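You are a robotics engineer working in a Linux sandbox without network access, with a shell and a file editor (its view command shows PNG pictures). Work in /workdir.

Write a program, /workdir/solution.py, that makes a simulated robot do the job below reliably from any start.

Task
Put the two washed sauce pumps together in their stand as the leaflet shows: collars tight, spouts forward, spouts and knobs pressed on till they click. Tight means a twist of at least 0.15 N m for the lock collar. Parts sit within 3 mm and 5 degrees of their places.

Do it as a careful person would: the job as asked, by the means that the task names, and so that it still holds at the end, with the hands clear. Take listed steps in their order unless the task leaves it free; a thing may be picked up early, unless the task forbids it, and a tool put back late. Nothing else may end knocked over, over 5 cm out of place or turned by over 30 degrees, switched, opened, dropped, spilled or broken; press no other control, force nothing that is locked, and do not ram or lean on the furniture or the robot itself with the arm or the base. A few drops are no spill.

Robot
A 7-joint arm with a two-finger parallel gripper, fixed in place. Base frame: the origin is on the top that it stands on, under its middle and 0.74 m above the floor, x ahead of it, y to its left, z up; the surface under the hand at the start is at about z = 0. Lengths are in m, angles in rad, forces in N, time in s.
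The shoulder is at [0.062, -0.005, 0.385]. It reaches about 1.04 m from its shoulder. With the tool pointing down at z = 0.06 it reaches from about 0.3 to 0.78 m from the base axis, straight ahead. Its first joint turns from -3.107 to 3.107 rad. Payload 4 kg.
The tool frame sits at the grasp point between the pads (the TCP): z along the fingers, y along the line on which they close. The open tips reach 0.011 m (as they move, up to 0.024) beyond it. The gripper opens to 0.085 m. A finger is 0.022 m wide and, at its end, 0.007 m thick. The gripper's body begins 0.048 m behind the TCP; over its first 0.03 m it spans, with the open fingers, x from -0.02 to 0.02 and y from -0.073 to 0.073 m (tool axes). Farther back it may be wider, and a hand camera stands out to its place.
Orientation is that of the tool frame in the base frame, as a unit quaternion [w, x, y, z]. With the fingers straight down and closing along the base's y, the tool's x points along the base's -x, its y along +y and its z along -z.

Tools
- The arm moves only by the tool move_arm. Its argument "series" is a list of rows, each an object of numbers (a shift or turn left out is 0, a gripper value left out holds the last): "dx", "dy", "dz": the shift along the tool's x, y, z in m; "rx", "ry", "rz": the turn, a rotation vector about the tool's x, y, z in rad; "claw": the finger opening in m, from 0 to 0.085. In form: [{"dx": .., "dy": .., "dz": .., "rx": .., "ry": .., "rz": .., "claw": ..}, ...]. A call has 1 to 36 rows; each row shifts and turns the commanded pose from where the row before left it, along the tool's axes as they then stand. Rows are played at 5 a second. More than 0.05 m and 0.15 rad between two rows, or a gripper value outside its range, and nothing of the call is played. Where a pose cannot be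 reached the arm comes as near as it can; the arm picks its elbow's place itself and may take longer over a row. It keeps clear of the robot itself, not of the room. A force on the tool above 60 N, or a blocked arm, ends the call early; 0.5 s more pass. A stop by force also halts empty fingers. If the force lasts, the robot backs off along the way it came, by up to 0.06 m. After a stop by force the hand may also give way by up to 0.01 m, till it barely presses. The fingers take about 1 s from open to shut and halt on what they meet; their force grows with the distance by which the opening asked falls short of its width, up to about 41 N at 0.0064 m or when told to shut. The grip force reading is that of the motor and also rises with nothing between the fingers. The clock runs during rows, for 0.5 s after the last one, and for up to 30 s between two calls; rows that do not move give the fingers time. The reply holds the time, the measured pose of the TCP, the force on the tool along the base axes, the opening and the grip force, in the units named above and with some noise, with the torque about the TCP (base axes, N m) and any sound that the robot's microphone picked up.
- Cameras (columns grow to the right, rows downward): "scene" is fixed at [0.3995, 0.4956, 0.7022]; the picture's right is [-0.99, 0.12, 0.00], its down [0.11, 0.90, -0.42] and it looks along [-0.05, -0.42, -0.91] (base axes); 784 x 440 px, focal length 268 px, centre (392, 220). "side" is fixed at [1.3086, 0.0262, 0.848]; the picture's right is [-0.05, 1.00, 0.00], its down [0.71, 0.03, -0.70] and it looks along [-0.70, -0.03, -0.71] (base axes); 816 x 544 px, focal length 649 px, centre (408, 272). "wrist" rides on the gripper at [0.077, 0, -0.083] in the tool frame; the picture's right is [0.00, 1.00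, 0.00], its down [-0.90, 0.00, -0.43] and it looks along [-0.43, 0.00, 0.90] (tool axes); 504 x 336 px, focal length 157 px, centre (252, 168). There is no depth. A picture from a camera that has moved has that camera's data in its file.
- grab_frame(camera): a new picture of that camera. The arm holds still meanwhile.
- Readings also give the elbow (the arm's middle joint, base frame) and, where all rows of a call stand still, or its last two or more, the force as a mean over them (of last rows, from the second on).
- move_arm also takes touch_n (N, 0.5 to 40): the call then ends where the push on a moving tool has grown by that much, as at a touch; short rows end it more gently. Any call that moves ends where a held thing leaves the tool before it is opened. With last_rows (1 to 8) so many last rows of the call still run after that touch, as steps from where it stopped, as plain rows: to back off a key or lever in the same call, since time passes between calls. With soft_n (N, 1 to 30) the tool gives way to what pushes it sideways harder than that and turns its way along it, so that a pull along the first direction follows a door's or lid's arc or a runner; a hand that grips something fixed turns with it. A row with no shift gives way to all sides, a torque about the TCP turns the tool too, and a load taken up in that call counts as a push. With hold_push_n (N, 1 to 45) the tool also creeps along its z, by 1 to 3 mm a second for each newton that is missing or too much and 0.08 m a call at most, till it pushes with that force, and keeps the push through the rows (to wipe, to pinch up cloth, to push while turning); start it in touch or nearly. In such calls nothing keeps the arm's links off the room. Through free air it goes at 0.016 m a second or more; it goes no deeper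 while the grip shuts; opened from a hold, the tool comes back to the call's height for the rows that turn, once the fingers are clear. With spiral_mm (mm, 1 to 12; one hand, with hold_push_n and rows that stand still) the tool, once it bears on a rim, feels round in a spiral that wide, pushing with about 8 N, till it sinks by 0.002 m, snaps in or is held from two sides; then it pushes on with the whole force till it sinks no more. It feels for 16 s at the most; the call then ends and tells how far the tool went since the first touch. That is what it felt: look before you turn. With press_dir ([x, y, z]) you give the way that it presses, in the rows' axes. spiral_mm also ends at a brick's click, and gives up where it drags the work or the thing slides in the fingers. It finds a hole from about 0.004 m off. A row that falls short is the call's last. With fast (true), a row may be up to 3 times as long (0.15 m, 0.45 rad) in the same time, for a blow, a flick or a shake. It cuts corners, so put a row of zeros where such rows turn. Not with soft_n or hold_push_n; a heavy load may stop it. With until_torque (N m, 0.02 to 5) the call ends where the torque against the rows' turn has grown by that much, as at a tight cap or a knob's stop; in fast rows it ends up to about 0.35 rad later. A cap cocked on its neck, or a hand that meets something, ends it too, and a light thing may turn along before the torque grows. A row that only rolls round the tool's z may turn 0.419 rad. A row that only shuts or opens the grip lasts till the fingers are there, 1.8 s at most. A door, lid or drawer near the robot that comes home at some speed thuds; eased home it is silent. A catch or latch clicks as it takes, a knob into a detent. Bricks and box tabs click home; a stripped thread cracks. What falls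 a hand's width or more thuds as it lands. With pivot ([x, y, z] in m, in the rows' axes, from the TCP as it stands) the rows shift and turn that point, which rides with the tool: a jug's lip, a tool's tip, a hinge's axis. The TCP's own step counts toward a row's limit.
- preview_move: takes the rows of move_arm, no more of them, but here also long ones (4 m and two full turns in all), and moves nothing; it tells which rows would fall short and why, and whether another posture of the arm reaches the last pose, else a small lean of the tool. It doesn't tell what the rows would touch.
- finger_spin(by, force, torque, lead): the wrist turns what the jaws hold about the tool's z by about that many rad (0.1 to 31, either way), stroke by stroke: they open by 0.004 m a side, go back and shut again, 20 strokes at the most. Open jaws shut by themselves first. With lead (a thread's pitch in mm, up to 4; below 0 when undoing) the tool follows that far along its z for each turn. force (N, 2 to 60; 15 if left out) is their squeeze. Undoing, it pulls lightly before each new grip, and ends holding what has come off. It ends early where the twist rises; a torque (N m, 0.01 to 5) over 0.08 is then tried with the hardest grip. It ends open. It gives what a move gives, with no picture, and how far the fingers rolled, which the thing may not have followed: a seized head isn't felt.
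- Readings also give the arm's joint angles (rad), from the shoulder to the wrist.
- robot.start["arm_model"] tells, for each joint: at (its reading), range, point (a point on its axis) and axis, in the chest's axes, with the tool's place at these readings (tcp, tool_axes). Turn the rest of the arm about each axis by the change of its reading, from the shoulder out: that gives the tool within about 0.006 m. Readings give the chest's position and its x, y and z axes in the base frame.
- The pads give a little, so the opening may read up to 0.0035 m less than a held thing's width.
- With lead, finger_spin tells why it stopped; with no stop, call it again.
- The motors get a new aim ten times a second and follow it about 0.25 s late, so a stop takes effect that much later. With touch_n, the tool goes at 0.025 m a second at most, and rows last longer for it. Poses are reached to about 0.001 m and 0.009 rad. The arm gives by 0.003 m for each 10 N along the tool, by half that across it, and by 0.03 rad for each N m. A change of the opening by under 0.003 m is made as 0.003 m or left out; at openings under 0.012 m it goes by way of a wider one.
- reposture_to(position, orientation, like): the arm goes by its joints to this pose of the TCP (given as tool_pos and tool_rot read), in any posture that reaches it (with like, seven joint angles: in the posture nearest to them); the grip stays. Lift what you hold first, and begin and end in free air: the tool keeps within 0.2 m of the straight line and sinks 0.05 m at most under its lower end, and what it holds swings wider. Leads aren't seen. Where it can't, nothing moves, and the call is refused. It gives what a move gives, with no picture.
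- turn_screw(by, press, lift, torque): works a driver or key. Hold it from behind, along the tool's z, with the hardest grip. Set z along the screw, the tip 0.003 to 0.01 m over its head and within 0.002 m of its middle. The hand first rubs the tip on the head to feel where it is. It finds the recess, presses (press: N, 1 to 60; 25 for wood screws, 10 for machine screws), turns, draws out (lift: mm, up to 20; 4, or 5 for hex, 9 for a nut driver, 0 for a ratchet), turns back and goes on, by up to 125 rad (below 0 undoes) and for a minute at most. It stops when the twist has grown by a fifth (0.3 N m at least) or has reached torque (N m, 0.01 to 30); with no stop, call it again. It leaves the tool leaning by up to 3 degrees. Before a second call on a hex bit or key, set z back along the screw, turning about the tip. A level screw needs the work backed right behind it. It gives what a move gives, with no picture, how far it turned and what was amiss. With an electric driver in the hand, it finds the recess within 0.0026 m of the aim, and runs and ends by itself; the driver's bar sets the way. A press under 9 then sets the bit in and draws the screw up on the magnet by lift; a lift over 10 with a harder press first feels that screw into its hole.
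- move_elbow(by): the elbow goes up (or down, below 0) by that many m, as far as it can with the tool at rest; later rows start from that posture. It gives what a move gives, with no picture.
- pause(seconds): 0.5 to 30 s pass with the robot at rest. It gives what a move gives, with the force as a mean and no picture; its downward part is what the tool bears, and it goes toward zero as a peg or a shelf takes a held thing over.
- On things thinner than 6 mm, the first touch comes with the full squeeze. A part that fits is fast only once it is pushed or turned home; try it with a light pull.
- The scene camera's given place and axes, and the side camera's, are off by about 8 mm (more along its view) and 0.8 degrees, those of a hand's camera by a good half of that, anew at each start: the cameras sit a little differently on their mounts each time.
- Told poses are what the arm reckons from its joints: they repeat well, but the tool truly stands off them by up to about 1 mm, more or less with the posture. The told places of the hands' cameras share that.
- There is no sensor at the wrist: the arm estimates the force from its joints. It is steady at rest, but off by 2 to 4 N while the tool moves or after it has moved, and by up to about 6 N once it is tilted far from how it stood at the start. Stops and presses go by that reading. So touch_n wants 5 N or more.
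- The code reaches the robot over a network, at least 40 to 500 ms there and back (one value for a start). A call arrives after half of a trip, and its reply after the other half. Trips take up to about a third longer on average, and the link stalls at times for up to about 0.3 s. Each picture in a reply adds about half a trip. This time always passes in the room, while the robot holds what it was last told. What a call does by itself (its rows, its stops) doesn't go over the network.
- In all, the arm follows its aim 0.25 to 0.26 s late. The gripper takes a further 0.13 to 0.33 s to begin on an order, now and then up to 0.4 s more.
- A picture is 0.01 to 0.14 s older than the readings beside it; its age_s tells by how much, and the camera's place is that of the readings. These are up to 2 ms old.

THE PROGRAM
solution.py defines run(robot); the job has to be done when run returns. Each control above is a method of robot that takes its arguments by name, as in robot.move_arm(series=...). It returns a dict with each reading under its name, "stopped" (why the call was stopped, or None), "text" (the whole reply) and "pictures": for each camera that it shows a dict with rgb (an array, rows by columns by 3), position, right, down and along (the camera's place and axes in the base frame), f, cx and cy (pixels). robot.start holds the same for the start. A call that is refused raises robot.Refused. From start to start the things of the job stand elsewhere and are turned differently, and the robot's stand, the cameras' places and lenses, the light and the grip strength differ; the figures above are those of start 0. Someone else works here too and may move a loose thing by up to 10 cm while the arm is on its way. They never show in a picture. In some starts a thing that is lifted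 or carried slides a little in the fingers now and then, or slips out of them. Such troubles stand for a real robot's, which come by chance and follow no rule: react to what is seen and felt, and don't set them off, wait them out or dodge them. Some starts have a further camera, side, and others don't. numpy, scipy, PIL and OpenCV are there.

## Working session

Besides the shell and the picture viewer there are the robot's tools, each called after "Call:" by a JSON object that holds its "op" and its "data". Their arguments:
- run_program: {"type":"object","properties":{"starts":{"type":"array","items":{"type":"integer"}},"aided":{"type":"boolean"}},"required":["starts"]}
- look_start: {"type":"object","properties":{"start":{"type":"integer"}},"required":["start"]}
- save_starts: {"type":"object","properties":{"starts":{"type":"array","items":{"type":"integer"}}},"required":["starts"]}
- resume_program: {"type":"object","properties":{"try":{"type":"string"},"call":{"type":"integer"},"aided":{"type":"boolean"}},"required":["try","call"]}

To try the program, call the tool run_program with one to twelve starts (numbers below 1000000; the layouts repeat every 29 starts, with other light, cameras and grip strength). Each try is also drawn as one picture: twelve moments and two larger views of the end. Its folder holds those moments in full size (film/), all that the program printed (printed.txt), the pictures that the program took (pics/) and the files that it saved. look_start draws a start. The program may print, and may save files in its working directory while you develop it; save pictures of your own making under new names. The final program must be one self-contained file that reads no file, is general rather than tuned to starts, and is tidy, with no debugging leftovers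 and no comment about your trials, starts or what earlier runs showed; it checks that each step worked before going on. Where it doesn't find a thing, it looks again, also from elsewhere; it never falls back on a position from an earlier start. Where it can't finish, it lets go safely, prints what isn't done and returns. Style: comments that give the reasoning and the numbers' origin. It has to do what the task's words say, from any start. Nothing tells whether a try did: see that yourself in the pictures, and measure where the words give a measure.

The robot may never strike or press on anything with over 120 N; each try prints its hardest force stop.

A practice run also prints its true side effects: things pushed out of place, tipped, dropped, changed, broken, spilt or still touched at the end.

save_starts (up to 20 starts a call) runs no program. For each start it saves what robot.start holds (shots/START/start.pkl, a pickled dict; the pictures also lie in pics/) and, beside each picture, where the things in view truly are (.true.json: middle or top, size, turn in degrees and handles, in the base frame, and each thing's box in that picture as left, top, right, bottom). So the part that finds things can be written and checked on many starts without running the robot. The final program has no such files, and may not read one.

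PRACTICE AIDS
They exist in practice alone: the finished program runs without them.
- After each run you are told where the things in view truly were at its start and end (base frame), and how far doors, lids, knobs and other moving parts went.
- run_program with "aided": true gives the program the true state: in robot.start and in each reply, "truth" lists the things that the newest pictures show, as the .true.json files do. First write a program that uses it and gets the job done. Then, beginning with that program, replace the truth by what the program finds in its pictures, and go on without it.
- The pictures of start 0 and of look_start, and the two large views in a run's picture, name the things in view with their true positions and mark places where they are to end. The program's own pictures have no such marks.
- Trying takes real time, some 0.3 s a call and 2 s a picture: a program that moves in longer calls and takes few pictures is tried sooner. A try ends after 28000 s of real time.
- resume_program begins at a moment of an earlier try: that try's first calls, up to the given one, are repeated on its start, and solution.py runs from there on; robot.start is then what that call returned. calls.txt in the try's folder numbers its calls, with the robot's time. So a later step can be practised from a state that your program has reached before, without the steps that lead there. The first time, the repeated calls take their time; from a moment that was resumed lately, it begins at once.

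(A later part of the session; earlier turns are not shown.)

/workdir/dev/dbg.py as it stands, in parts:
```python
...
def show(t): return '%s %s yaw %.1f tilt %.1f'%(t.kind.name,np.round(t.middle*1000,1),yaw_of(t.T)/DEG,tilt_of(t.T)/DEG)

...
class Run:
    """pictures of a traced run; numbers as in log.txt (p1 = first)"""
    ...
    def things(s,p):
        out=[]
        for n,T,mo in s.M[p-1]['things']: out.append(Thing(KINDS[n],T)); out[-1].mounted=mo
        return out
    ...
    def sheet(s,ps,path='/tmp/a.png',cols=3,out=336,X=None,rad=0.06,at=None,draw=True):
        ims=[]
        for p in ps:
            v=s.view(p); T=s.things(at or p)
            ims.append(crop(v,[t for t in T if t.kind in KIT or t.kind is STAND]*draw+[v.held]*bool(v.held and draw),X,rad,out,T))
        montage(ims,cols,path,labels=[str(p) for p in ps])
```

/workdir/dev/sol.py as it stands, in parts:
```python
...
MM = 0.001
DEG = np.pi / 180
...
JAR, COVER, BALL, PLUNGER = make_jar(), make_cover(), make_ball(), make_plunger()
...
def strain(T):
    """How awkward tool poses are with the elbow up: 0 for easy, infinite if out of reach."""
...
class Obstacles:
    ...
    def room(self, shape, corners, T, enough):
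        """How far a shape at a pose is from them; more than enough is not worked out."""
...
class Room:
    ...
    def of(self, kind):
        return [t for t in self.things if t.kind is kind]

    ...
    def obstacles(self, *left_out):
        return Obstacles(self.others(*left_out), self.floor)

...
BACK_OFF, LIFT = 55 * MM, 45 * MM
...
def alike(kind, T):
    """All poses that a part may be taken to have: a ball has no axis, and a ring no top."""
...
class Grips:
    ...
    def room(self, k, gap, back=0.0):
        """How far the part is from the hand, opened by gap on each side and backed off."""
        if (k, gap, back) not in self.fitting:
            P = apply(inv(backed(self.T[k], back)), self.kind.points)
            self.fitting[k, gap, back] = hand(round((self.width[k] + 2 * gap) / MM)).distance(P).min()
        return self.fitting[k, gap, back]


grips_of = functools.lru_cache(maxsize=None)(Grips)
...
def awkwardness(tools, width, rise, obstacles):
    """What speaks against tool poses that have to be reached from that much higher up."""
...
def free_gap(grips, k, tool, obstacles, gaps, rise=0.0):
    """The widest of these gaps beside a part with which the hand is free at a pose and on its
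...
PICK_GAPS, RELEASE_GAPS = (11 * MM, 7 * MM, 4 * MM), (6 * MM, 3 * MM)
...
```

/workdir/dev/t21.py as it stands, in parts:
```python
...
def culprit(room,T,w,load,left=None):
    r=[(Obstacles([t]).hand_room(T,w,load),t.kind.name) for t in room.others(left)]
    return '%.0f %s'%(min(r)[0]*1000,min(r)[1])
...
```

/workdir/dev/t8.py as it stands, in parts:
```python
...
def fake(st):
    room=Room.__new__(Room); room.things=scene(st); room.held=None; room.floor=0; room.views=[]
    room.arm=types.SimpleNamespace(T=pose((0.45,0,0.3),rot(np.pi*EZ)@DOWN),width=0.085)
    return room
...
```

```bash
cd /workdir && cat src/e_arm.py src/f_room.py; cat dev/dbg.py dev/trace.py
```

```text
# ---------------------------------------------------------------------------
# The arm: what it reaches, and its moves.
# ---------------------------------------------------------------------------

class Trouble(Exception):
    """A step went wrong; looking again and starting the step anew may mend it."""


class Slipped(Trouble):
    """The part has left the hand."""


class Missing(Trouble):
    """A part was not found anywhere on the bench."""


# From the arm's model: the shoulder, and the lengths to elbow, wrist and TCP.
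SHOULDER = np.array([0.06, 0, 0.385])
UPPER_ARM, FOREARM, HAND_LENGTH = 0.4208, 0.3143, 0.3095
# The elbow's range puts the wrist 0.244 to 0.735 m from the shoulder; some is kept to spare.
NEAREST, FARTHEST = 0.252, 0.725
DOWN = np.diag([-1.0, 1, -1])


def to_chart(T):
    """A tool pose as the arm feels it: the wrist's radius and bearing, the TCP's height, and
    the tool's roll and lean against that bearing. The last joint's stop lies at roll 0, so a
    straight line between two such points never runs into it."""
    wrist = T[:3, 3] - HAND_LENGTH * T[:3, 2] - SHOULDER
    bearing = np.arctan2(wrist[1], wrist[0])
    R = rot(-bearing * EZ) @ T[:3, :3]
    lean = between(-EZ, R[:, 2])
    roll = yaw_of(lean.T @ R @ DOWN) % (2 * np.pi)
    return np.array([norm(wrist[:2]), bearing, T[2, 3], roll, *cv2.Rodrigues(lean)[0][:2, 0]])


def from_chart(point):
    """The inverse; a wrist out of reach is drawn in to the nearest radius that it has."""
    radius, bearing, height, roll = point[:4]
    R = rot(bearing * EZ) @ rot([*point[4:], 0]) @ rot(roll * EZ) @ DOWN
    rise = height - HAND_LENGTH * R[2, 2] - SHOULDER[2]
    limits = np.array([NEAREST - 4 * MM, FARTHEST + 4 * MM])
    radius = np.clip(radius, *np.sqrt(np.maximum(limits ** 2 - rise ** 2, 0)))
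    p = SHOULDER + radius * np.array([np.cos(bearing), np.sin(bearing), 0]) + HAND_LENGTH * R[:, 2]
    return pose((p[0], p[1], height), R)


def strain(T):
    """How awkward tool poses are with the elbow up: 0 for easy, infinite if out of reach."""
    axis = T[..., :3, 2]
    wrist = T[..., :3, 3] - HAND_LENGTH * axis - SHOULDER
    far, out = norm(wrist), unit(wrist * (1, 1, 0))
    cosine = (UPPER_ARM ** 2 + far ** 2 - FOREARM ** 2) / (2 * UPPER_ARM * far)
    lift = (np.arcsin(wrist[..., 2] / far) + np.arccos(np.clip(cosine, -1, 1)))[..., None]
    forearm = unit(wrist - UPPER_ARM * (np.cos(lift) * out + np.sin(lift) * EZ))
    side = np.cross(EZ, out)
    Q = np.stack([np.cross(side, forearm), side, forearm], -2) @ T[..., :3, :3]
    bend = np.arccos(np.clip(Q[..., 2, 2], -1, 1))
    # Joints 5 and 7 share the twist. With the wrist nearly straight, joint 5 need not turn.
    twist = -np.arctan2(Q[..., 1, 0] - Q[..., 0, 1], Q[..., 0, 0] + Q[..., 1, 1])
    fifth = np.arctan2(-Q[..., 1, 2], np.abs(Q[..., 0, 2]) + 0.1) * np.sign(Q[..., 0, 2])
    seventh = np.maximum(np.abs(wrap(twist - np.pi) - fifth), np.abs(wrap(twist - np.pi)))

    def ramp(value, easy, limit):
        share = np.maximum((value - easy) / (limit - easy), 0)
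        return np.where(share > 1, np.inf, 2 * share ** 2)

    # Joint 6 ends at 2.04 rad and joint 7 at 3.05 rad.
    return (ramp(far, 0.67, FARTHEST) + ramp(far, 0.30, NEAREST) + ramp(bend, 1.6, 1.95)
            + ramp(seventh, 2.1, 2.8) + ramp(np.abs(fifth), 0.7, 2.2))


def shifted(T, by):
    return pose(by) @ T


def row_count(A, B, stride=0.046):
    """Rows needed between two poses: one may hold 0.05 m and 0.15 rad."""
    distance, angle = gap(A, B)
    return max(distance / stride, angle / 0.135)


def as_rows(T, poses):
    rows = []
    for goal in poses:
        step = inv(T) @ goal
        values = map(float, (*step[:3, 3], *rotvec(step[:3, :3])))
        rows.append(dict(zip(('dx', 'dy', 'dz', 'rx', 'ry', 'rz'), values)))
        T = goal
    return rows


class Arm:
    def __init__(self, robot):
        self.robot = robot
        self.mount = np.zeros(6)
        # Whether a click was heard since a part was last taken, and whether the fingers are told shut.
        self.clicked = self.shut = False
        self.read(robot.start)
        # The places told with the pictures are some mm off those that the tool's readings give.
        # The readings are what the arm moves by, so the camera's place is worked out from them.
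        self.lens = inv(self.T) @ told_pose(robot.start['pictures']['wrist'])

    def call(self, control, **arguments):
        try:
            return getattr(self.robot, control)(**arguments)
        except self.robot.Refused as refusal:
            raise Trouble(f'{control} was refused ({refusal})') from refusal

    def move(self, rows, **options):
        self.read(self.call('move_arm', series=rows, **options))

    def read(self, reply):
        turned = Rotation.from_quat(np.roll(reply['tool_rot'], -1)).as_matrix()
        self.T = pose(reply['tool_pos'], turned)
        self.width = min(max(reply['gripper_width'], 0), 0.085)
        self.reply, self.stop = reply, reply['stopped'] or ''
        self.clicked |= any(sound in str(reply.get('heard')) for sound in ('snap', 'click'))
        if 'left the tool' in self.stop:
            raise Slipped('the part slipped out of the fingers')

    def chart(self):
        """The present chart point; the last joint tells on which side of its stop it is."""
        point = to_chart(self.T)
        roll = self.reply['joint angles'][6] + np.pi
        point[3] += 2 * np.pi * round((roll - point[3]) / (2 * np.pi))
        return point

    def play(self, poses, claw=None, **options):
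        """Go through poses that lie a row apart. A touch that was asked for ends it quietly."""
        for first in range(0, len(poses), 36):
            rows = as_rows(self.T, poses[first:first + 36])
            if claw is not None:
                rows[0]['claw'] = float(claw)
            self.move(rows, **options)
            if self.stop and 'as was asked' in self.stop:
                return
            if self.stop:
                raise Trouble(f'the arm was stopped ({self.stop})')
            if any('out of reach' in key for key in self.reply):
                raise Trouble('a pose was out of reach')

    def follow(self, path, claw=None, stride=0.046, **options):
        """Go along a path from the present pose, easing in and out."""
        path = [self.T] + list(path)
        marks = np.cumsum([0] + [row_count(a, b, stride) + 1e-6 for a, b in zip(path, path[1:])])
        speeds = np.r_[0.5, np.ones(int(np.ceil(max(marks[-1] - 1.2, 0)))), 0.5, 0.2]
        places = np.interp(np.cumsum(speeds) / speeds.sum() * marks[-1], marks, range(len(path)))
        places = [(min(int(p), len(path) - 2), p) for p in places]
        self.play([blend(path[k], path[k + 1], p - k) for k, p in places], claw, **options)

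    def settle(self, T):
        """A move ends about 1 mm off; small moves that follow take most of that out."""
        for _ in range(3):
            distance, angle = gap(self.T, T)
            if distance < 0.35 * MM and angle < 0.3 * DEG:
                return
            self.follow([T]) if row_count(self.T, T) > 0.2 else self.play([T])

    def feel(self, T, force=8):
        """Creep towards a pose; whether something stopped the tool on the way."""
        count = int(np.ceil(row_count(self.T, T, 4 * MM)))
        self.play([blend(self.T, T, (k + 1) / count) for k in range(count)], touch_n=force)
        return bool(self.stop)

    def jaws(self, opening):
        self.shut = opening == 0
        self.move([{'claw': float(opening)}])

    def press(self, forces):
        """Push straight down, harder each time, until something clicks; then ease off."""
        idle = self.reply['force'][2]
        down = [float(v) for v in self.T[:3, :3].T @ -EZ]
        for force in forces:
            if self.clicked:
                break
            if force <= 45:
                self.move([{'dz': 0.0}] * 9, hold_push_n=force, press_dir=down)
            else:
                # Beyond what the robot holds by itself: the arm gives by 0.3 mm or more a newton.
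                lacking = force - (self.reply['force'][2] - idle)
                self.play([shifted(self.T, -EZ * np.clip(lacking, 0, 12) * 0.3 * MM)] * 4)
        for _ in range(4):
            load = self.reply['force'][2] - idle
            if load > 7:
                self.play([shifted(self.T, EZ * load * 0.25 * MM)])

    def spin(self, **arguments):
        """Turn what is in the fingers, stroke by stroke; whether it came to the twist asked for."""
        self.read(self.call('finger_spin', **arguments))
        return 'rose to the torque' in self.stop

    def can_follow(self, path):
        """Ask the robot whether it would keep to a path; it knows its own elbow best."""
        pick = np.unique(np.linspace(0, len(path) - 1, 30).round().astype(int))
        with contextlib.suppress(Trouble):
            rows = as_rows(self.T, [path[k] for k in pick])
            return 'would fall short' not in self.call('preview_move', series=rows)
        return False

    def snap(self):
        """A picture from the hand, once that has come to rest."""
        self.read(self.call('pause', seconds=0.5))
        picture = self.call('grab_frame', camera='wrist')['pictures']['wrist']
        return View(picture, self.T @ self.lens, self.mount, self.T, self.width)


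# ---------------------------------------------------------------------------
# The room: what stands where, free ways through it, and places to look from.
# ---------------------------------------------------------------------------

# Room to spare on the way: the arm cuts corners by about a centimetre at full speed.
TRAVEL_ROOM = 18 * MM


class Obstacles:
    """Points on everything that the hand has to keep clear of, over a level floor."""

    def __init__(self, things, floor=0.0):
        self.points = np.vstack([apply(t.T, t.kind.points) for t in things])
        self.things, self.floor = things, floor

    def tree(self):
        return cKDTree(self.points)

    def around(self, point, radius):
        """The same, but quicker to ask, for a hand that stays near a point."""
        near = copy.copy(self)
        near.points = self.points[norm(self.points - point) < radius]
        return near

    def room(self, shape, corners, T, enough):
        """How far a shape at a pose is from them; more than enough is not worked out."""
        world = apply(T, corners)
        low, high = world.min(0) - enough, world.max(0) + enough
        P = self.points
        for k in (2, 0, 1):
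            P = P[(P[:, k] > low[k]) & (P[:, k] < high[k])]
        least = min(world[:, 2].min() - self.floor, enough)
        if low[2] < MAT_TOP:
            least = min(least, (world[:, 2] - ground_under(world, self.things)).min())
        return min(least, shape.distance(apply(inv(T), P)).min()) if len(P) else least

    def hand_room(self, T, width, load=None, enough=TRAVEL_ROOM):
        """The same for the hand, and for a load in it: a kind and its pose in the tool frame."""
        shape = hand(round(width / MM))
        least = self.room(shape, shape.corners, T, enough)
        if load:
            least = min(least, self.room(load[0], load[0].points, T @ load[1], enough))
        return least


def at_height(point, height):
    return np.r_[point[:2], height, point[3:]]


def chart_points(a, b):
    """From one chart point to another, both included, about half a row apart."""
    change = np.abs(b - a)
    length = norm(change[:3] * (1, max(a[0], b[0]) + 0.2, 1)) + HAND_LENGTH * norm(change[4:])
    return np.linspace(a, b, int(max(length / 0.025, (change[1] + change[3]) / 0.12)) + 2)


def chart_line(*corners):
    """Poses along straight lines between chart points, the first left out."""
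    return [from_chart(p) for a, b in zip(corners, corners[1:]) for p in chart_points(a, b)[1:]]


def route(start, goal, obstacles, width, load=None):
    """A free way from a chart point to a pose, or None. A part is carried low over the bench and
    raised only where it has to be, since one that falls from high up can bounce off the bench."""
    end = to_chart(goal)

    def free(poses, needed=TRAVEL_ROOM - 2 * MM):
        return all(obstacles.hand_room(T, width, load) >= needed for T in poses)

    def way_out(point):
        """A spot at or beside a point from which the hand can go straight up; under the leaning
        leaflet it can't. Next to the point itself the way can't have more room than that has."""
        needed = min(obstacles.hand_room(from_chart(point), width, load) - 2 * MM, 4 * MM)
        for reach, angle in [(0, 0), *itertools.product((0.03, 0.06, 0.1), np.arange(8) * np.pi / 4)]:
            spot = point + np.r_[reach * np.cos(angle), reach * np.sin(angle) / point[0], np.zeros(4)]
            if free(chart_line(point, spot, at_height(spot, max(spot[2], 0.33))), needed):
                return spot
        return None

    direct = chart_line(start, end)
    if (load is None or end[2] < start[2]) and free(direct):
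        return direct[:-1] + [goal]
    first, last = way_out(start), way_out(end)
    if first is None or last is None:
        return None
    points = chart_points(first, at_height(last, first[2]))
    for k in range(1, len(points)):
        while not free([from_chart(points[k])]):
            points[k:, 2] += 0.015
            if points[k, 2] > 0.56:
                return None
    # Each climb is a steep ramp that ends a step early, so that a cut corner does no harm.
    points[:, 2] = np.r_[points[1:, 2], max(points[-1, 2], last[2])]
    for k in range(len(points) - 2, -1, -1):
        points[k, 2] = max(points[k, 2], points[k + 1, 2] - 0.04)
    # The ramps may lead under something that overhangs; then the way goes over at its full height.
    for over in (points, [at_height(first, points[-1, 2]), points[-1]], [at_height(p, 0.42) for p in (first, last)]):
        if free(chart_line(*over)[:-1], 10 * MM):
            return chart_line(start, first, *over, last, end)[:-1] + [goal]
    return None


def travel_cost(start, T):
    """Roughly the seconds that it takes from a chart point to a pose."""
    change = np.abs(to_chart(T) - start)
    return max(norm(change[:3] * (1, 0.5, 1)) / 0.23, (change[3] + norm(change[4:])) / 0.67)


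def tool_turns():
    """Tool orientations to choose from: upright, or leaning by 20 or 40 degrees."""
    leans = [np.eye(3)] + [rot(lean * DEG * np.array([np.cos(a), np.sin(a), 0]))
                           for lean in (20, 40) for a in np.arange(8) * np.pi / 4]
    return np.array([lean @ rot(a * EZ) @ DOWN for lean in leans for a in np.arange(12) * np.pi / 6])


TOOL_TURNS = tool_turns()
# The camera's place in the tool frame, and a line of sight from it that the fingers leave
# free: 17 degrees off the tool's axis, a little above the middle of the picture.
LENS, SIGHT = np.array([0.077, 0, -0.083]), np.array([-0.29, 0, 0.957])


class Room:
    """What the robot knows of the things round it, and its moves among them."""

    def __init__(self, robot):
        self.arm = Arm(robot)
        # What the survey finds: the things, and the y of the ketchup bay in the stand's frame.
        self.things, self.ketchup = [], None
        # The part in the hand, its pose there, the hold on it, and the tool's pose when it was taken.
        self.held = self.in_hand = self.hold = self.origin = None
        # Where a part of each kind was last known to be, and a height that the hand keeps above.
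        self.lost, self.floor = {}, 0.0

    def of(self, kind):
        return [t for t in self.things if t.kind is kind]

    def loose(self, kind):
        return [t for t in self.of(kind) if not t.mounted]

    def lose(self, thing):
        self.things.remove(thing)
        self.lost[thing.kind] = thing.middle

    def others(self, *left_out):
        return [t for t in self.things if t is not self.held and t not in left_out]

    def obstacles(self, *left_out):
        return Obstacles(self.others(*left_out), self.floor)

    def load(self):
        return self.held and (self.held.kind, self.in_hand)

    def snap(self):
        view = self.arm.snap()
        if self.held:
            self.held.T = view.tool @ self.in_hand
            view.held = Thing(self.held.kind, self.held.T)
        return view

    def way_to(self, T, opening=None):
        width = max(self.arm.width, opening or 0)
        return route(self.arm.chart(), T, self.obstacles(), width, self.load())

    def travel(self, T, opening=None):
        way = self.way_to(T, opening)
        if way is None:
            raise Trouble('no free way was found')
        self.arm.follow(way, opening)

    def look_at(self, point, distance=0.2, wish=EZ, unlike=(), target=None, side=np.zeros(3)):
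        """Take a picture of a point from about that far and from about the wished direction,
        from another one than these earlier pictures, with the camera on that side of the hand."""
        toward = np.tile(-TOOL_TURNS @ SIGHT, (3, 1))
        extra = np.repeat([0, 0.06, 0.13], len(TOOL_TURNS))
        eyes = point + toward * (distance + extra)[:, None]
        poses = np.tile(np.eye(4), (len(eyes), 1, 1))
        poses[:, :3, :3] = np.tile(TOOL_TURNS, (3, 1, 1))
        poses[:, :3, 3] = eyes - poses[:, :3, :3] @ LENS
        cost = strain(poses) + 25 * extra + 12 * (1 - toward @ unit(wish)) + 3 * (1 + poses[:, 2, 2])
        cost -= 6 * poses[:, :3, 0] @ side
        for view in unlike:
            apart = np.arccos(np.clip(toward @ unit(view.T[:3, 3] - point), -1, 1))
            cost += 4 * np.maximum(1 - apart / (30 * DEG), 0)
        start, obstacles = self.arm.chart(), self.obstacles()
        order = [k for k in np.argsort(cost) if np.isfinite(cost[k])]
        order.sort(key=lambda k: cost[k] + 0.35 * travel_cost(start, poses[k]))
        blocks = [(t.kind, inv(t.T)) for t in self.others(target)]
        tries = 0
        for k in order:
            ahead = point + 0.02 * toward[k]
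            if (obstacles.hand_room(poses[k], self.arm.width, self.load()) < TRAVEL_ROOM
                    or any(kind.hides(apply(back, [ahead]), apply(back, eyes[k]))[0]
                           for kind, back in blocks)):
                continue
            way = self.way_to(poses[k])
            if way and self.arm.can_follow(way):
                self.arm.follow(way)
                return self.snap()
            tries += 1
            if tries > 10:
                break
        raise Trouble('no place to look from was found')
from sol import *
from vlib import montage,truth,load_start
import pickle,glob,json
from PIL import Image
def crop(v,things=(),X=None,rad=0.06,out=300,others=(),hand_too=False):
    h_,w_=v.image.shape[:2]
    if X is None: s=out/h_; o0=np.zeros(2); size=(int(w_*s),out)
    else:
        u=v.project(np.array(X)); h=rad*v.f/max(apply(inv(v.T),X)[2],0.02); s=out/(2*h); o0=u-h; size=(out,out)
    src=v.image*(0.5+0.5*v.clear()[...,None]) if hand_too else v.image
    im=cv2.warpAffine(src,np.array([[s,0,-o0[0]*s],[0,s,-o0[1]*s]]),size,flags=cv2.INTER_CUBIC).clip(0,255).astype(np.uint8)
    for t in things:
        for tr in traces(t,[v],others):
            tr.locate()
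            for p in (tr.pixels-o0)*s: cv2.circle(im,(int(p[0]*16),int(p[1]*16)),12,(255,0,255),-1,cv2.LINE_AA,4)
    return im
def tpose(st): return pose(st['tool_pos'],Rotation.from_quat(np.roll(st['tool_rot'],-1)).as_matrix())
N=pose((0.077,0,-0.083),np.array([[0,1,0],[-0.9027,0,-0.4303],[-0.4303,0,0.9027]]).T)
def old_views(run,mount):
    S=pickle.load(open(f'/workdir/runs/{run}/shots.pkl','rb'))
    return [View(s['pictures']['wrist'],mount,tpose(s['state']),s['state']['gripper_width']) if 'wrist' in s['pictures'] else None for s in S],S
def show(t): return '%s %s yaw %.1f tilt %.1f'%(t.kind.name,np.round(t.middle*1000,1),yaw_of(t.T)/DEG,tilt_of(t.T)/DEG)

def survey_log(run,mount=None):
    """views of a Spy log"""
    s,l=pickle.load(open(f'/workdir/runs/{run}/log.pkl','rb'))
    mount=np.zeros(6) if mount is None else mount
    st=s; V=[]; tr=[]
    for n,k,o in l:
        if 'tool_pos' in o and n!='preview_move': st=o
        if n=='grab_frame' and 'wrist' in o['pictures']:
            V.append(View(o['pictures']['wrist'],tpose(st)@N,mount,tpose(st),st['gripper_width'])); tr.append(o.get('truth'))
    return s,V,tr
KINDS={k.name:k for k in list(KIT)+[STAND,LEAFLET,PEDESTAL,JAR_MAT,PARTS_MAT,BLUE_MAT,SURROUNDINGS]}
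def scene(st):
    return [Thing(KINDS[n],T) for n,T in pickle.load(open('/workdir/dev/scenes.pkl','rb'))[st]]
np.set_printoptions(suppress=True,linewidth=200)
class Run:
    """pictures of a traced run; numbers as in log.txt (p1 = first)"""
    def __init__(s,name): s.dir=glob.glob(f'/workdir/runs/{name}*')[0]; s.M=pickle.load(open(s.dir+'/meta.pkl','rb'))
    def view(s,p,mount=None):
        m=s.M[p-1]; v=View(dict(m['pic'],rgb=cv2.imdecode(m['png'],1)),m['tool']@m.get('lens',N),m['mount'] if mount is None else mount,m['tool'],m['width'])
        if m['held']: v.held=Thing(KINDS[m['held'][0]],m['tool']@m['held'][1])
        return v
    def things(s,p):
        out=[]
        for n,T,mo in s.M[p-1]['things']: out.append(Thing(KINDS[n],T)); out[-1].mounted=mo
        return out
    def truth(s,p,name=''): return [(t['name'],t['centre'],t.get('turn')) for t in s.M[p-1]['truth'] or [] if name in t['name']]
    def sheet(s,ps,path='/tmp/a.png',cols=3,out=336,X=None,rad=0.06,at=None,draw=True):
        ims=[]
        for p in ps:
            v=s.view(p); T=s.things(at or p)
            ims.append(crop(v,[t for t in T if t.kind in KIT or t.kind is STAND]*draw+[v.held]*bool(v.held and draw),X,rad,out,T))
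        montage(ims,cols,path,labels=[str(p) for p in ps])

import pickle,time,os,traceback
NAMES={'sauce jar':JAR,'pump cover':COVER,'valve ball':BALL,'pump plunger':PLUNGER,'lock collar':COLLAR,'portion ring':RING,'outlet valve':VALVE,'sauce spout':SPOUT,'ketchup knob':RED_KNOB,'mustard knob':YELLOW_KNOB}
G=dict(t=0,n=0,pic=0,t0=time.time(),truth=None,done=set(),room=None,meta=[],depth=0)
LOG=open('log.txt','w',buffering=1); CALLS=open('moves.txt','w',buffering=1)
def log(*a): print('%4d %4.0f p%d'%(G['n'],G['t'],G['pic']),*a,file=LOG)
def mm(v): return '['+' '.join('%.1f'%x for x in np.asarray(v)*1000)+']'
def lean_(T): return np.arccos(np.clip(-T[2,2],-1,1))/DEG
def show(t):
    o='%s %s y%.0f t%.1f'%(t.kind.name,mm(t.middle),yaw_of(t.T)/DEG,tilt_of(t.T)/DEG)
    c=t.middle
    d=[c-np.array(x['centre']) for x in G['truth'] or [] if NAMES.get(x['name']) is t.kind]
    return o+(' err'+mm(min(d,key=norm)) if d and min(map(norm,d))<0.03 else '')
class Spy:
    def __init__(s,r): s.r=r; s.start=r.start; s.Refused=r.Refused
    def __getattr__(s,n):
        def f(**k):
            G['n']+=1
            out=getattr(s.r,n)(**k)
            if 't' in out: G['t']=out['t']
            if n=='grab_frame':
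                G['pic']+=1; G['truth']=out.get('truth'); room=G['room']
                G['meta'].append(dict(n=G['n'],pic={a:b for a,b in out['pictures']['wrist'].items() if a!='rgb'},png=cv2.imencode('.png',out['pictures']['wrist']['rgb'])[1],tool=room.arm.T,lens=room.arm.lens,width=room.arm.width,mount=room.arm.mount.copy(),truth=G['truth'],
                    things=[(t.kind.name,t.T,t.mounted) for t in room.others()],held=room.held and (room.held.kind.name,room.in_hand)))
            elif n!='preview_move':
                print(G['n'],'%.1f'%G['t'],n,len(k.get('series',())),{a:b for a,b in k.items() if a not in('series','press_dir')} or '',mm(out['tool_pos']),'F',np.round(out['force'],1).tolist(),'w%.1f'%(out['gripper_width']*1000),'e%.2f'%out['elbow'][2],out.get('heard') or '',(out['stopped'] or '')[:70],out.get('fingers rolled',''),file=CALLS)
                e=out['elbow']
                if e[2]<0.36 and e[2]<G.get('el',9)-0.03: log('ELBOW',mm(e),np.round(out['joint angles'],1))
                G['el']=min(e[2],G.get('el',9)) if e[2]<0.36 else 9
                if out.get('heard'): log('HEARD',out['heard'])
            elif 'would fall short' in out: print(G['n'],'preview',str(out['would fall short'])[:200],file=CALLS)
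            return out
        return f
def wrap_(owner,name,after=None,before=None):
    f=owner[name] if isinstance(owner,dict) else getattr(owner,name)
    def g(*a,**k):
        if before: before(*a,**k)
        try: r=f(*a,**k)
        except Trouble as e:
            if not getattr(e,'told',0): log('!!',name,e); e.told=1
            raise
        if after: after(r,*a,**k)
        return r
    owner.__setitem__(name,g) if isinstance(owner,dict) else setattr(owner,name,g)
g_=globals()
def pdesc(p,*a):
    if p is None: return log(' no plan')
    log(' plan %.1f w%.0f lean %.0f/%.0f open %.0f/%.0f -> %s%s'%(p.cost,p.hold[2]*1000,lean_(p.tool),lean_(p.place.T@inv(p.part)@p.tool),p.opening*1000,p.release*1000,p.place.host.kind.name,' rest t%.0f'%(tilt_of(p.place.T)/DEG) if p.place.onward else ''))
wrap_(g_,'inspect',lambda r,room,t:log(' seen',show(t),'b%.2f'%belief(t,t.views,room.others())))
wrap_(g_,'reach_for',pdesc)
def rdesc(w,start,goal,obs,width,load=None):
    if load and w and G['room'].held: z=[apply(T@load[1],load[0].points)[:,2].min() for T in w]; log(' way',len(w),'foot',[int(1000*z[int(k)]) for k in np.linspace(0,len(z)-1,min(9,len(z)))]) if max(z)>0.2 or len(w)>12 else 0
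    if w is None: log(' no way')
wrap_(g_,'route',rdesc)
wrap_(g_,'take',lambda r,room,t,p:log(' took',show(t),'moved',mm(t.middle-apply(p.part,t.kind.middle)),'w%.1f'%(room.arm.width*1000)))
def b_(room,view): G['ih']=room.in_hand
wrap_(g_,'measure_in_hand',lambda r,room,v:log(' inhand',show(room.held),'d',mm(apply(room.in_hand,room.held.kind.middle)-apply(G['ih'],room.held.kind.middle)),np.round(rotvec(room.in_hand[:3,:3]@G['ih'][:3,:3].T)/DEG,1),'s%.2f'%support(v.held,[v],room.others())[0]),b_)
wrap_(g_,'take_aim',lambda r,room,p:log(' aim mouth',mm((r[0]@room.in_hand-p.T)[:3,3]),'seat',mm((r[1]@room.in_hand-p.T)[:3,3])))
wrap_(g_,'work_in',lambda r,room,p,m,s:log(' short %.1f'%(r*1000),'off',mm((room.arm.T-s)[:2,3])))
wrap_(g_,'recover',None,lambda room,t:log('RECOVER',t))
wrap_(g_,'hunt',lambda r,room,k,h:log(' hunted',[show(t) for t in room.loose(k)]))
wrap_(g_,'make_room',None,lambda room,t:log('MAKE ROOM'))
wrap_(Pump,'measure',lambda r,p:log(' measured',*[show(p.parts[k])+' off'+mm(apply(inv(p.stand.T@p.bay),p.parts[k].T[:3,3])[:2]) for k in (COVER,) if k in p.parts]))
wrap_(Pump,'accept',None,lambda p,t,o=None:log(' accept',show(t),'rel',mm(apply(inv(p.place(t.kind).T),t.T[:3,3])),'%.1f'%(yaw_of(inv(p.place(t.kind).T)@t.T)/DEG) if t.kind.turns else '','b%.2f'%belief(t,t.views,p.room.others(t)) if t.views else ''))
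wrap_(Pump,'collar_height',lambda r,*a:log(' collar high %.1f'%(r*1000)))
ALL={k.name:k for k in list(KIT)+[STAND,LEAFLET,PEDESTAL,JAR_MAT,PARTS_MAT,BLUE_MAT,SURROUNDINGS]}
class Pk(pickle.Pickler):
    def persistent_id(s,o): return ('k',o.name) if isinstance(o,Kind) else ('r',0) if isinstance(o,Spy) else ('v',0) if isinstance(o,View) else None
class Upk(pickle.Unpickler):
    def persistent_load(s,p): return ALL[p[1]] if p[0]=='k' else G['robot'] if p[0]=='r' else None
def dump(room,action,tries):
    if 'pumps' not in G: return
    name=getattr(action,'func',action).__name__+' '+' '.join(a.name for a in getattr(action,'args',()) if isinstance(a,Kind))
    log('==',name,'real %.0f'%(time.time()-G['t0']))
    os.makedirs('state',exist_ok=True)
    st=dict(things=[(id(t),t.kind,t.T,t.mounted,t.level) for t in room.things],mount=room.arm.mount,pumps=[(id(p.stand),p.bay,p.knob,{k:id(t) for k,t in p.parts.items()},p.offsets,set(G['done'])) for p in G['pumps']])
    Pk(open('state/%d.pkl'%G['n'],'wb')).dump(st)
wrap_(g_,'persevere',None,dump)
def before_asm(room,pumps): G['pumps']=pumps; log('survey',[k.name for k in missing_parts(room)],mm(room.arm.mount[:3]))
wrap_(g_,'assemble',None,before_asm)
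room_init=Room.__init__
def init(s,r): room_init(s,r); G['room']=s
Room.__init__=init
steps0=Pump.steps
def steps(p):
    def noted(name,action):
        def f(): action(); G['done'].add((p.knob.name,name))
        f.__name__=name+' '+p.knob.name[:3]; return f
    return [[(n,noted(n,a)) for n,a in some if (p.knob.name,n) not in G.get('skip',())] for some in steps0(p)]
Pump.steps=steps
real_run=run
RESUME=None
def run(robot):
    robot=G['robot']=Spy(robot)
    try:
        if RESUME:
            st=Upk(open(RESUME,'rb')).load(); room=Room(robot); room.floor=0; room.arm.mount[:]=st['mount']; by={}
            for i,k,T,m,l in st['things']: by[i]=Thing(k,T); by[i].mounted,by[i].level=m,l
            room.things=list(by.values()); pumps=[]
            for s,bay,knob,parts,offs,done in st['pumps']:
                p=Pump(room,by[s],bay[1,3],knob); p.parts={k:by[i] for k,i in parts.items()}; p.offsets=offs; pumps.append(p); G['skip']=G.get('skip',set())|{d if isinstance(d,tuple) else (knob.name,d) for d in done}
            G['done']|=G['skip']; print(assemble(room,pumps))
        else: real_run(robot)
    except Exception: traceback.print_exc(file=LOG); raise
    finally: pickle.dump(G['meta'],open('meta.pkl','wb')); log('end real %.0f'%(time.time()-G['t0']))
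```

```bash
cd /workdir && head -20 runs/027_start130/log.txt; tail -30 runs/027_start130/log.txt; cat dev/t8.py; cat > dev/t25.py <<'E'
from dbg import *
from t21 import culprit
from t8 import fake
import sol
R=Run('027_start130'); room=fake(0); room.things=R.things(54)
for t in room.things: print(show(t),t.mounted)
cov=[t for t in room.of(COVER) if not t.mounted][0]
g=grips_of(COVER); obs=room.obstacles(cov)
picks=alike(COVER,cov.T)[:,None]@g.T
c=awkwardness(picks,g.width,LIFT,obs)[0]
print('finite',np.isfinite(c).sum(),'strain finite',np.isfinite(strain(picks[0])).sum())
from collections import Counter
print(Counter([(g.holds[k][2]) for k in np.where(np.isfinite(c))[0]]))
for k in np.argsort(c+g.cost)[:40]:
    if np.isfinite(c[k]): print(k,'%.1f %.1f'%(c[k],g.cost[k]),g.width[k],'lean %.0f'%(np.arccos(-picks[0,k,2,2])/DEG),'%.1f'%(g.room(k,0.6*MM)*1000),culprit(room,picks[0,k],g.width[k]+0.008,None,cov),free_gap(g,k,picks[0,k],obs,PICK_GAPS,LIFT))
R.sheet([52,53,54],cols=2,out=420)
E
cd dev && python3 t25.py
```

```text
  61   98 p15 survey [] [6.2 -2.5 -1.8]
  61   98 p15 == clear_round_stand  real 85
  69  117 p17  seen valve [265.8 -214.5 11.0] y-54 t0.0 err[0.8 0.5 0.0] b0.79
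  71  123 p17  plan 0.8 w14 lean 0/0 open 36/26 -> parts mat
  80  136 p18 !! take the fingers missed the part
  80  136 p18 RECOVER the fingers missed the part
  96  158 p22  seen valve [320.8 -220.4 11.0] y79 t0.0 err[0.8 0.6 0.0] b0.79
  98  162 p22  plan 0.0 w14 lean 0/0 open 36/26 -> parts mat
 106  173 p23  took valve [320.8 -220.4 11.0] y94 t0.0 err[0.8 0.6 0.0] moved [-0.0 0.1 0.0] w13.2
 109  176 p24  inhand valve [366.5 -152.3 54.4] y45 t0.5 err[0.5 0.7 0.4] d [-0.1 0.0 0.1] [-0.  -0.1  0. ] s0.51
 109  176 p24  aim mouth [0.0 0.0 0.0] seat [0.0 0.0 0.0]
 113  182 p24  short 0.3 off [0.9 -0.6]
 123  193 p26  seen spout [459.4 -302.5 13.1] y102 t107.7 err[0.4 0.5 0.1] b0.62
 125  198 p26  plan 3.2 w30 lean 3/3 open 52/42 -> jar mat
 133  209 p27  took spout [459.6 -302.3 13.1] y103 t107.7 err[0.6 0.7 0.1] moved [0.2 0.2 0.0] w30.0
 133  209 p27  way 39 foot [44, 89, 120, 135, 135, 135, 134, 134, 43]
 136  216 p28  inhand spout [391.3 -578.5 55.2] y-88 t107.2 err[-1.7 0.5 0.2] d [-2.7 -0.0 0.1] [-2.3 -0.8  0.6] s0.62
 136  216 p28  aim mouth [0.0 0.0 0.0] seat [0.0 0.0 0.0]
 139  219 p29  inhand spout [391.9 -579.1 56.4] y-87 t107.9 err[-3.1 -0.1 0.4] d [-1.3 -0.1 0.1] [-2.8  0.1  0.7] s0.59
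 139  219 p29  aim mouth [0.0 0.0 -0.0] seat [0.0 0.0 -0.0]
 292  422 p55  no plan
 292  422 p55 MAKE ROOM
 292  422 p55 !! make_room no grip on the cover was found
 292  422 p55 RECOVER no grip on the cover was found
 300  431 p57  seen cover [173.0 -770.7 27.8] y-30 t78.2 err[-1.0 0.3 -1.2] b0.48
 300  431 p57  no plan
 300  431 p57 MAKE ROOM
 300  431 p57 !! make_room no grip on the cover was found
 300  431 p57 RECOVER no grip on the cover was found
 308  440 p59  seen cover [173.5 -770.5 28.9] y-30 t78.4 err[-0.5 0.5 -0.1] b0.48
 308  440 p59  no plan
 308  440 p59 MAKE ROOM
 308  440 p59 !! make_room no grip on the cover was found
 308  440 p59 RECOVER no grip on the cover was found
 316  449 p61  seen cover [173.3 -770.4 28.6] y-31 t78.4 err[-0.7 0.6 -0.4] b0.48
 316  449 p61  no plan
 316  449 p61 MAKE ROOM
 316  449 p61 !! make_room no grip on the cover was found
 316  449 p61 RECOVER no grip on the cover was found
 324  458 p63  seen cover [173.5 -770.2 29.1] y-30 t78.5 err[-0.5 0.8 0.1] b0.47
 324  458 p63  no plan
 324  458 p63 MAKE ROOM
 324  458 p63 !! make_room no grip on the cover was found
 324  458 p63 RECOVER no grip on the cover was found
 332  467 p65  seen cover [173.4 -770.3 28.7] y-30 t78.4 err[-0.6 0.7 -0.3] b0.48
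 332  467 p65  no plan
 332  467 p65 MAKE ROOM
 332  467 p65 !! make_room no grip on the cover was found
 332  467 p65 RECOVER no grip on the cover was found
 334  472 p65 end real 345
from dbg import *
import time,sys,types
def fake(st):
    room=Room.__new__(Room); room.things=scene(st); room.held=None; room.floor=0; room.views=[]
    room.arm=types.SimpleNamespace(T=pose((0.45,0,0.3),rot(np.pi*EZ)@DOWN),width=0.085)
    return room
def lean(T): return np.arccos(np.clip(-T[2,2],-1,1))/DEG+.5
def desc(p,kind): 
    h=[h is p.hold for h in kind.holds].index(True)
    return '%.1f h%d %d/%d g%d/%d'%(p.cost-p.place.onward,h,lean(p.tool),lean(p.place.T@inv(p.part)@p.tool),round((p.opening-p.hold[2])*500),round((p.release-p.hold[2])*500))
if __name__=='__main__':
  for st in map(int,sys.argv[1:]):
    room=fake(st); stand=room.things[0]; out=[]
    for t in list(room.things):
        if t.kind in KIT: square_up(t)
        if t.kind is VALVE and any(o.kind is VALVE and norm(o.middle-t.middle)<0.013 for o in room.things[:room.things.index(t)]): room.things.remove(t)
        if t.kind is COLLAR and t.T[2,2]<0: t.T=turned(COLLAR,t.T,rot(np.pi*EX))
    pumps=[Pump(room,stand,-0.0488,RED_KNOB),Pump(room,stand,0.0488,YELLOW_KNOB)]; T0=time.time()
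    import sol
    def fake_move(room,thing,rests):
        p=next(sure_plans(room,thing,rests),None)
        out.append('  aside %s %s'%(thing.kind.name,p and (p.place.host.kind.name,int(tilt_of(p.place.T)/DEG),desc(p,thing.kind))))
        if p: thing.T=p.place.T
        return bool(p)
    sol.move_aside=fake_move; clear_round_stand(room,pumps)
    for kind0 in (JAR,COVER,BALL,PLUNGER,COLLAR,RING,None,VALVE,SPOUT):
        for pump in pumps:
            kind=kind0 or pump.knob; place=pump.place(kind)
            if not room.loose(kind): out.append('no '+kind.name); continue
            thing=min(room.loose(kind),key=lambda t:norm(t.middle-place.T[:3,3])); t0=time.time(); where=np.round(apply(inv(stand.T),thing.middle)[:2]*100).astype(int)
            o=' %s %s t%d'%(kind.name,where,tilt_of(thing.T)/DEG)
            for n in range(5):
                p=next(pump.ways(thing,place),None)
                if p is None:
                    o+=' NONE'
                    try: make_room(room,thing); continue
                    except Trouble: n=9; break
                o+=' -> %s %s'%(p.place.host.kind.name[:3]+'%d'%(tilt_of(p.place.T)/DEG+.5) if p.place.onward else '',desc(p,kind)); thing.T=p.place.T
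                if not p.place.onward: break
            if n or p.cost>6: out.append(o+' %.0fs'%(time.time()-t0))
            thing.T=place.T; pump.accept(thing,place.offset if kind is not BALL else flat(-0.017,0,0.004))
    print(st,'%.0fs'%(time.time()-T0),'\n   '.join(out),flush=True)
pedestal [  0.   46.5 350. ] yaw 0.0 tilt 0.0 False
stand [ 336.  -339.7   23.8] yaw -0.2 tilt 0.0 False
parts mat [345.5 -92.6  17.5] yaw 0.2 tilt 0.0 False
jar mat [ 333.6 -598.3   20.5] yaw -0.2 tilt 0.0 False
leaflet [  32.6 -349.4  135.7] yaw -10.3 tilt 59.6 False
surroundings [ 105.9 -336.6  140. ] yaw -0.3 tilt 0.0 False
blue mat [ 156.  -880.7   17.6] yaw -0.2 tilt 0.3 False
red knob [400.2 -19.6  21. ] yaw 142.3 tilt 0.0 False
yellow knob [ 307.9 -149.9   21. ] yaw 58.0 tilt 0.0 False
ball [ 212.9 -232.4    8. ] yaw -180.0 tilt 0.0 False
ball [ 524.2 -389.1    8. ] yaw -180.0 tilt 0.0 False
valve [513.9 -83.6  11. ] yaw 5.1 tilt 0.0 False
valve [ 366.6 -153.1   19.3] yaw 44.8 tilt 0.2 False
cover [ 335.9 -388.4   81.5] yaw -0.3 tilt 0.7 True
cover [ 173.8 -770.8   28.4] yaw -33.5 tilt 78.5 False
jar [ 335.5 -386.8   62.5] yaw 179.6 tilt 1.4 True
jar [ 336.5 -292.1   62.4] yaw -0.3 tilt 0.3 True
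collar [400.7 -93.2  17. ] yaw -5.0 tilt 0.0 False
collar [339.  -64.8  17. ] yaw -173.2 tilt 0.0 False
plunger [ 240.9 -113.7   75.2] yaw 171.5 tilt 2.0 False
plunger [ 240.1 -173.    75.3] yaw 133.5 tilt 1.4 False
spout [ 393.7 -579.    23.1] yaw -90.1 tilt 107.9 False
spout [244.8  -2.4  39.3] yaw -0.3 tilt 0.1 False
ring [419.9 101.    8. ] yaw -26.3 tilt 0.0 False
ring [445.8 -51.6  16. ] yaw 90.2 tilt 0.1 False
finite 1631 strain finite 4654
Counter({0.0127: 768, 0.032799999999999996: 504, 0.033: 359})
3483 0.6 1.5 0.032799999999999996 lean 23 -8.4 18 ball None
3507 0.6 1.5 0.032799999999999996 lean 23 -9.5 16 ball None
3531 0.6 1.5 0.032799999999999996 lean 23 -9.6 13 ball None
3842 0.8 1.5 0.032799999999999996 lean 27 -7.3 18 ball None
3866 0.8 1.5 0.032799999999999996 lean 27 -7.3 18 ball None
3890 0.8 1.5 0.032799999999999996 lean 27 -10.5 17 ball None
3459 0.5 1.9 0.032799999999999996 lean 23 -8.4 18 ball None
3843 1.0 1.5 0.032799999999999996 lean 33 -8.4 17 ball None
3891 1.0 1.5 0.032799999999999996 lean 33 -10.6 11 ball None
3867 1.0 1.5 0.032799999999999996 lean 33 -9.5 15 ball None
8078 1.2 1.5 0.032799999999999996 lean 27 -7.3 18 ball None
3818 0.7 1.9 0.032799999999999996 lean 27 -7.3 18 ball None
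3723 0.5 2.2 0.032799999999999996 lean 23 -8.4 18 ball None
3747 0.5 2.2 0.032799999999999996 lean 23 -9.5 15 ball None
8102 1.2 1.5 0.032799999999999996 lean 27 -7.3 18 ball None
3771 0.5 2.2 0.032799999999999996 lean 23 -9.6 11 ball None
3532 1.2 1.5 0.032799999999999996 lean 37 -6.1 8 ball None
3508 1.2 1.5 0.032799999999999996 lean 37 -5.4 11 ball None
3484 1.2 1.5 0.032799999999999996 lean 37 -3.4 14 ball None
8126 1.2 1.5 0.032799999999999996 lean 27 -10.5 17 ball None
4082 0.7 2.1 0.032799999999999996 lean 27 -7.3 18 ball None
8079 1.3 1.5 0.032799999999999996 lean 33 -8.4 17 ball None
8103 1.3 1.5 0.032799999999999996 lean 33 -9.5 15 ball None
8127 1.3 1.5 0.032799999999999996 lean 33 -10.6 11 ball None
4106 0.7 2.1 0.032799999999999996 lean 27 -7.3 18 ball None
4130 0.7 2.1 0.032799999999999996 lean 27 -10.5 14 ball None
3603 0.6 2.2 0.032799999999999996 lean 23 -4.7 18 ball None
3627 0.7 2.2 0.032799999999999996 lean 23 -4.7 18 blue mat None
3651 0.7 2.2 0.032799999999999996 lean 23 -4.7 14 ball None
3962 0.8 2.1 0.032799999999999996 lean 27 -7.3 18 blue mat None
3819 1.0 1.9 0.032799999999999996 lean 33 -8.4 18 ball None
3986 0.9 2.1 0.032799999999999996 lean 27 -7.3 15 blue mat None
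4058 0.7 2.2 0.032799999999999996 lean 27 -7.3 18 ball None
4010 0.9 2.1 0.032799999999999996 lean 27 -9.9 13 blue mat None
8439 1.5 1.5 0.032799999999999996 lean 23 -8.4 18 ball None
8463 1.5 1.5 0.032799999999999996 lean 23 -9.5 16 ball None
4083 1.0 2.1 0.032799999999999996 lean 33 -8.4 14 ball None
4107 1.0 2.1 0.032799999999999996 lean 33 -9.5 12 ball None
3987 1.0 2.1 0.032799999999999996 lean 33 -9.5 18 ball None
4011 1.0 2.1 0.032799999999999996 lean 33 -10.6 14 ball None
```

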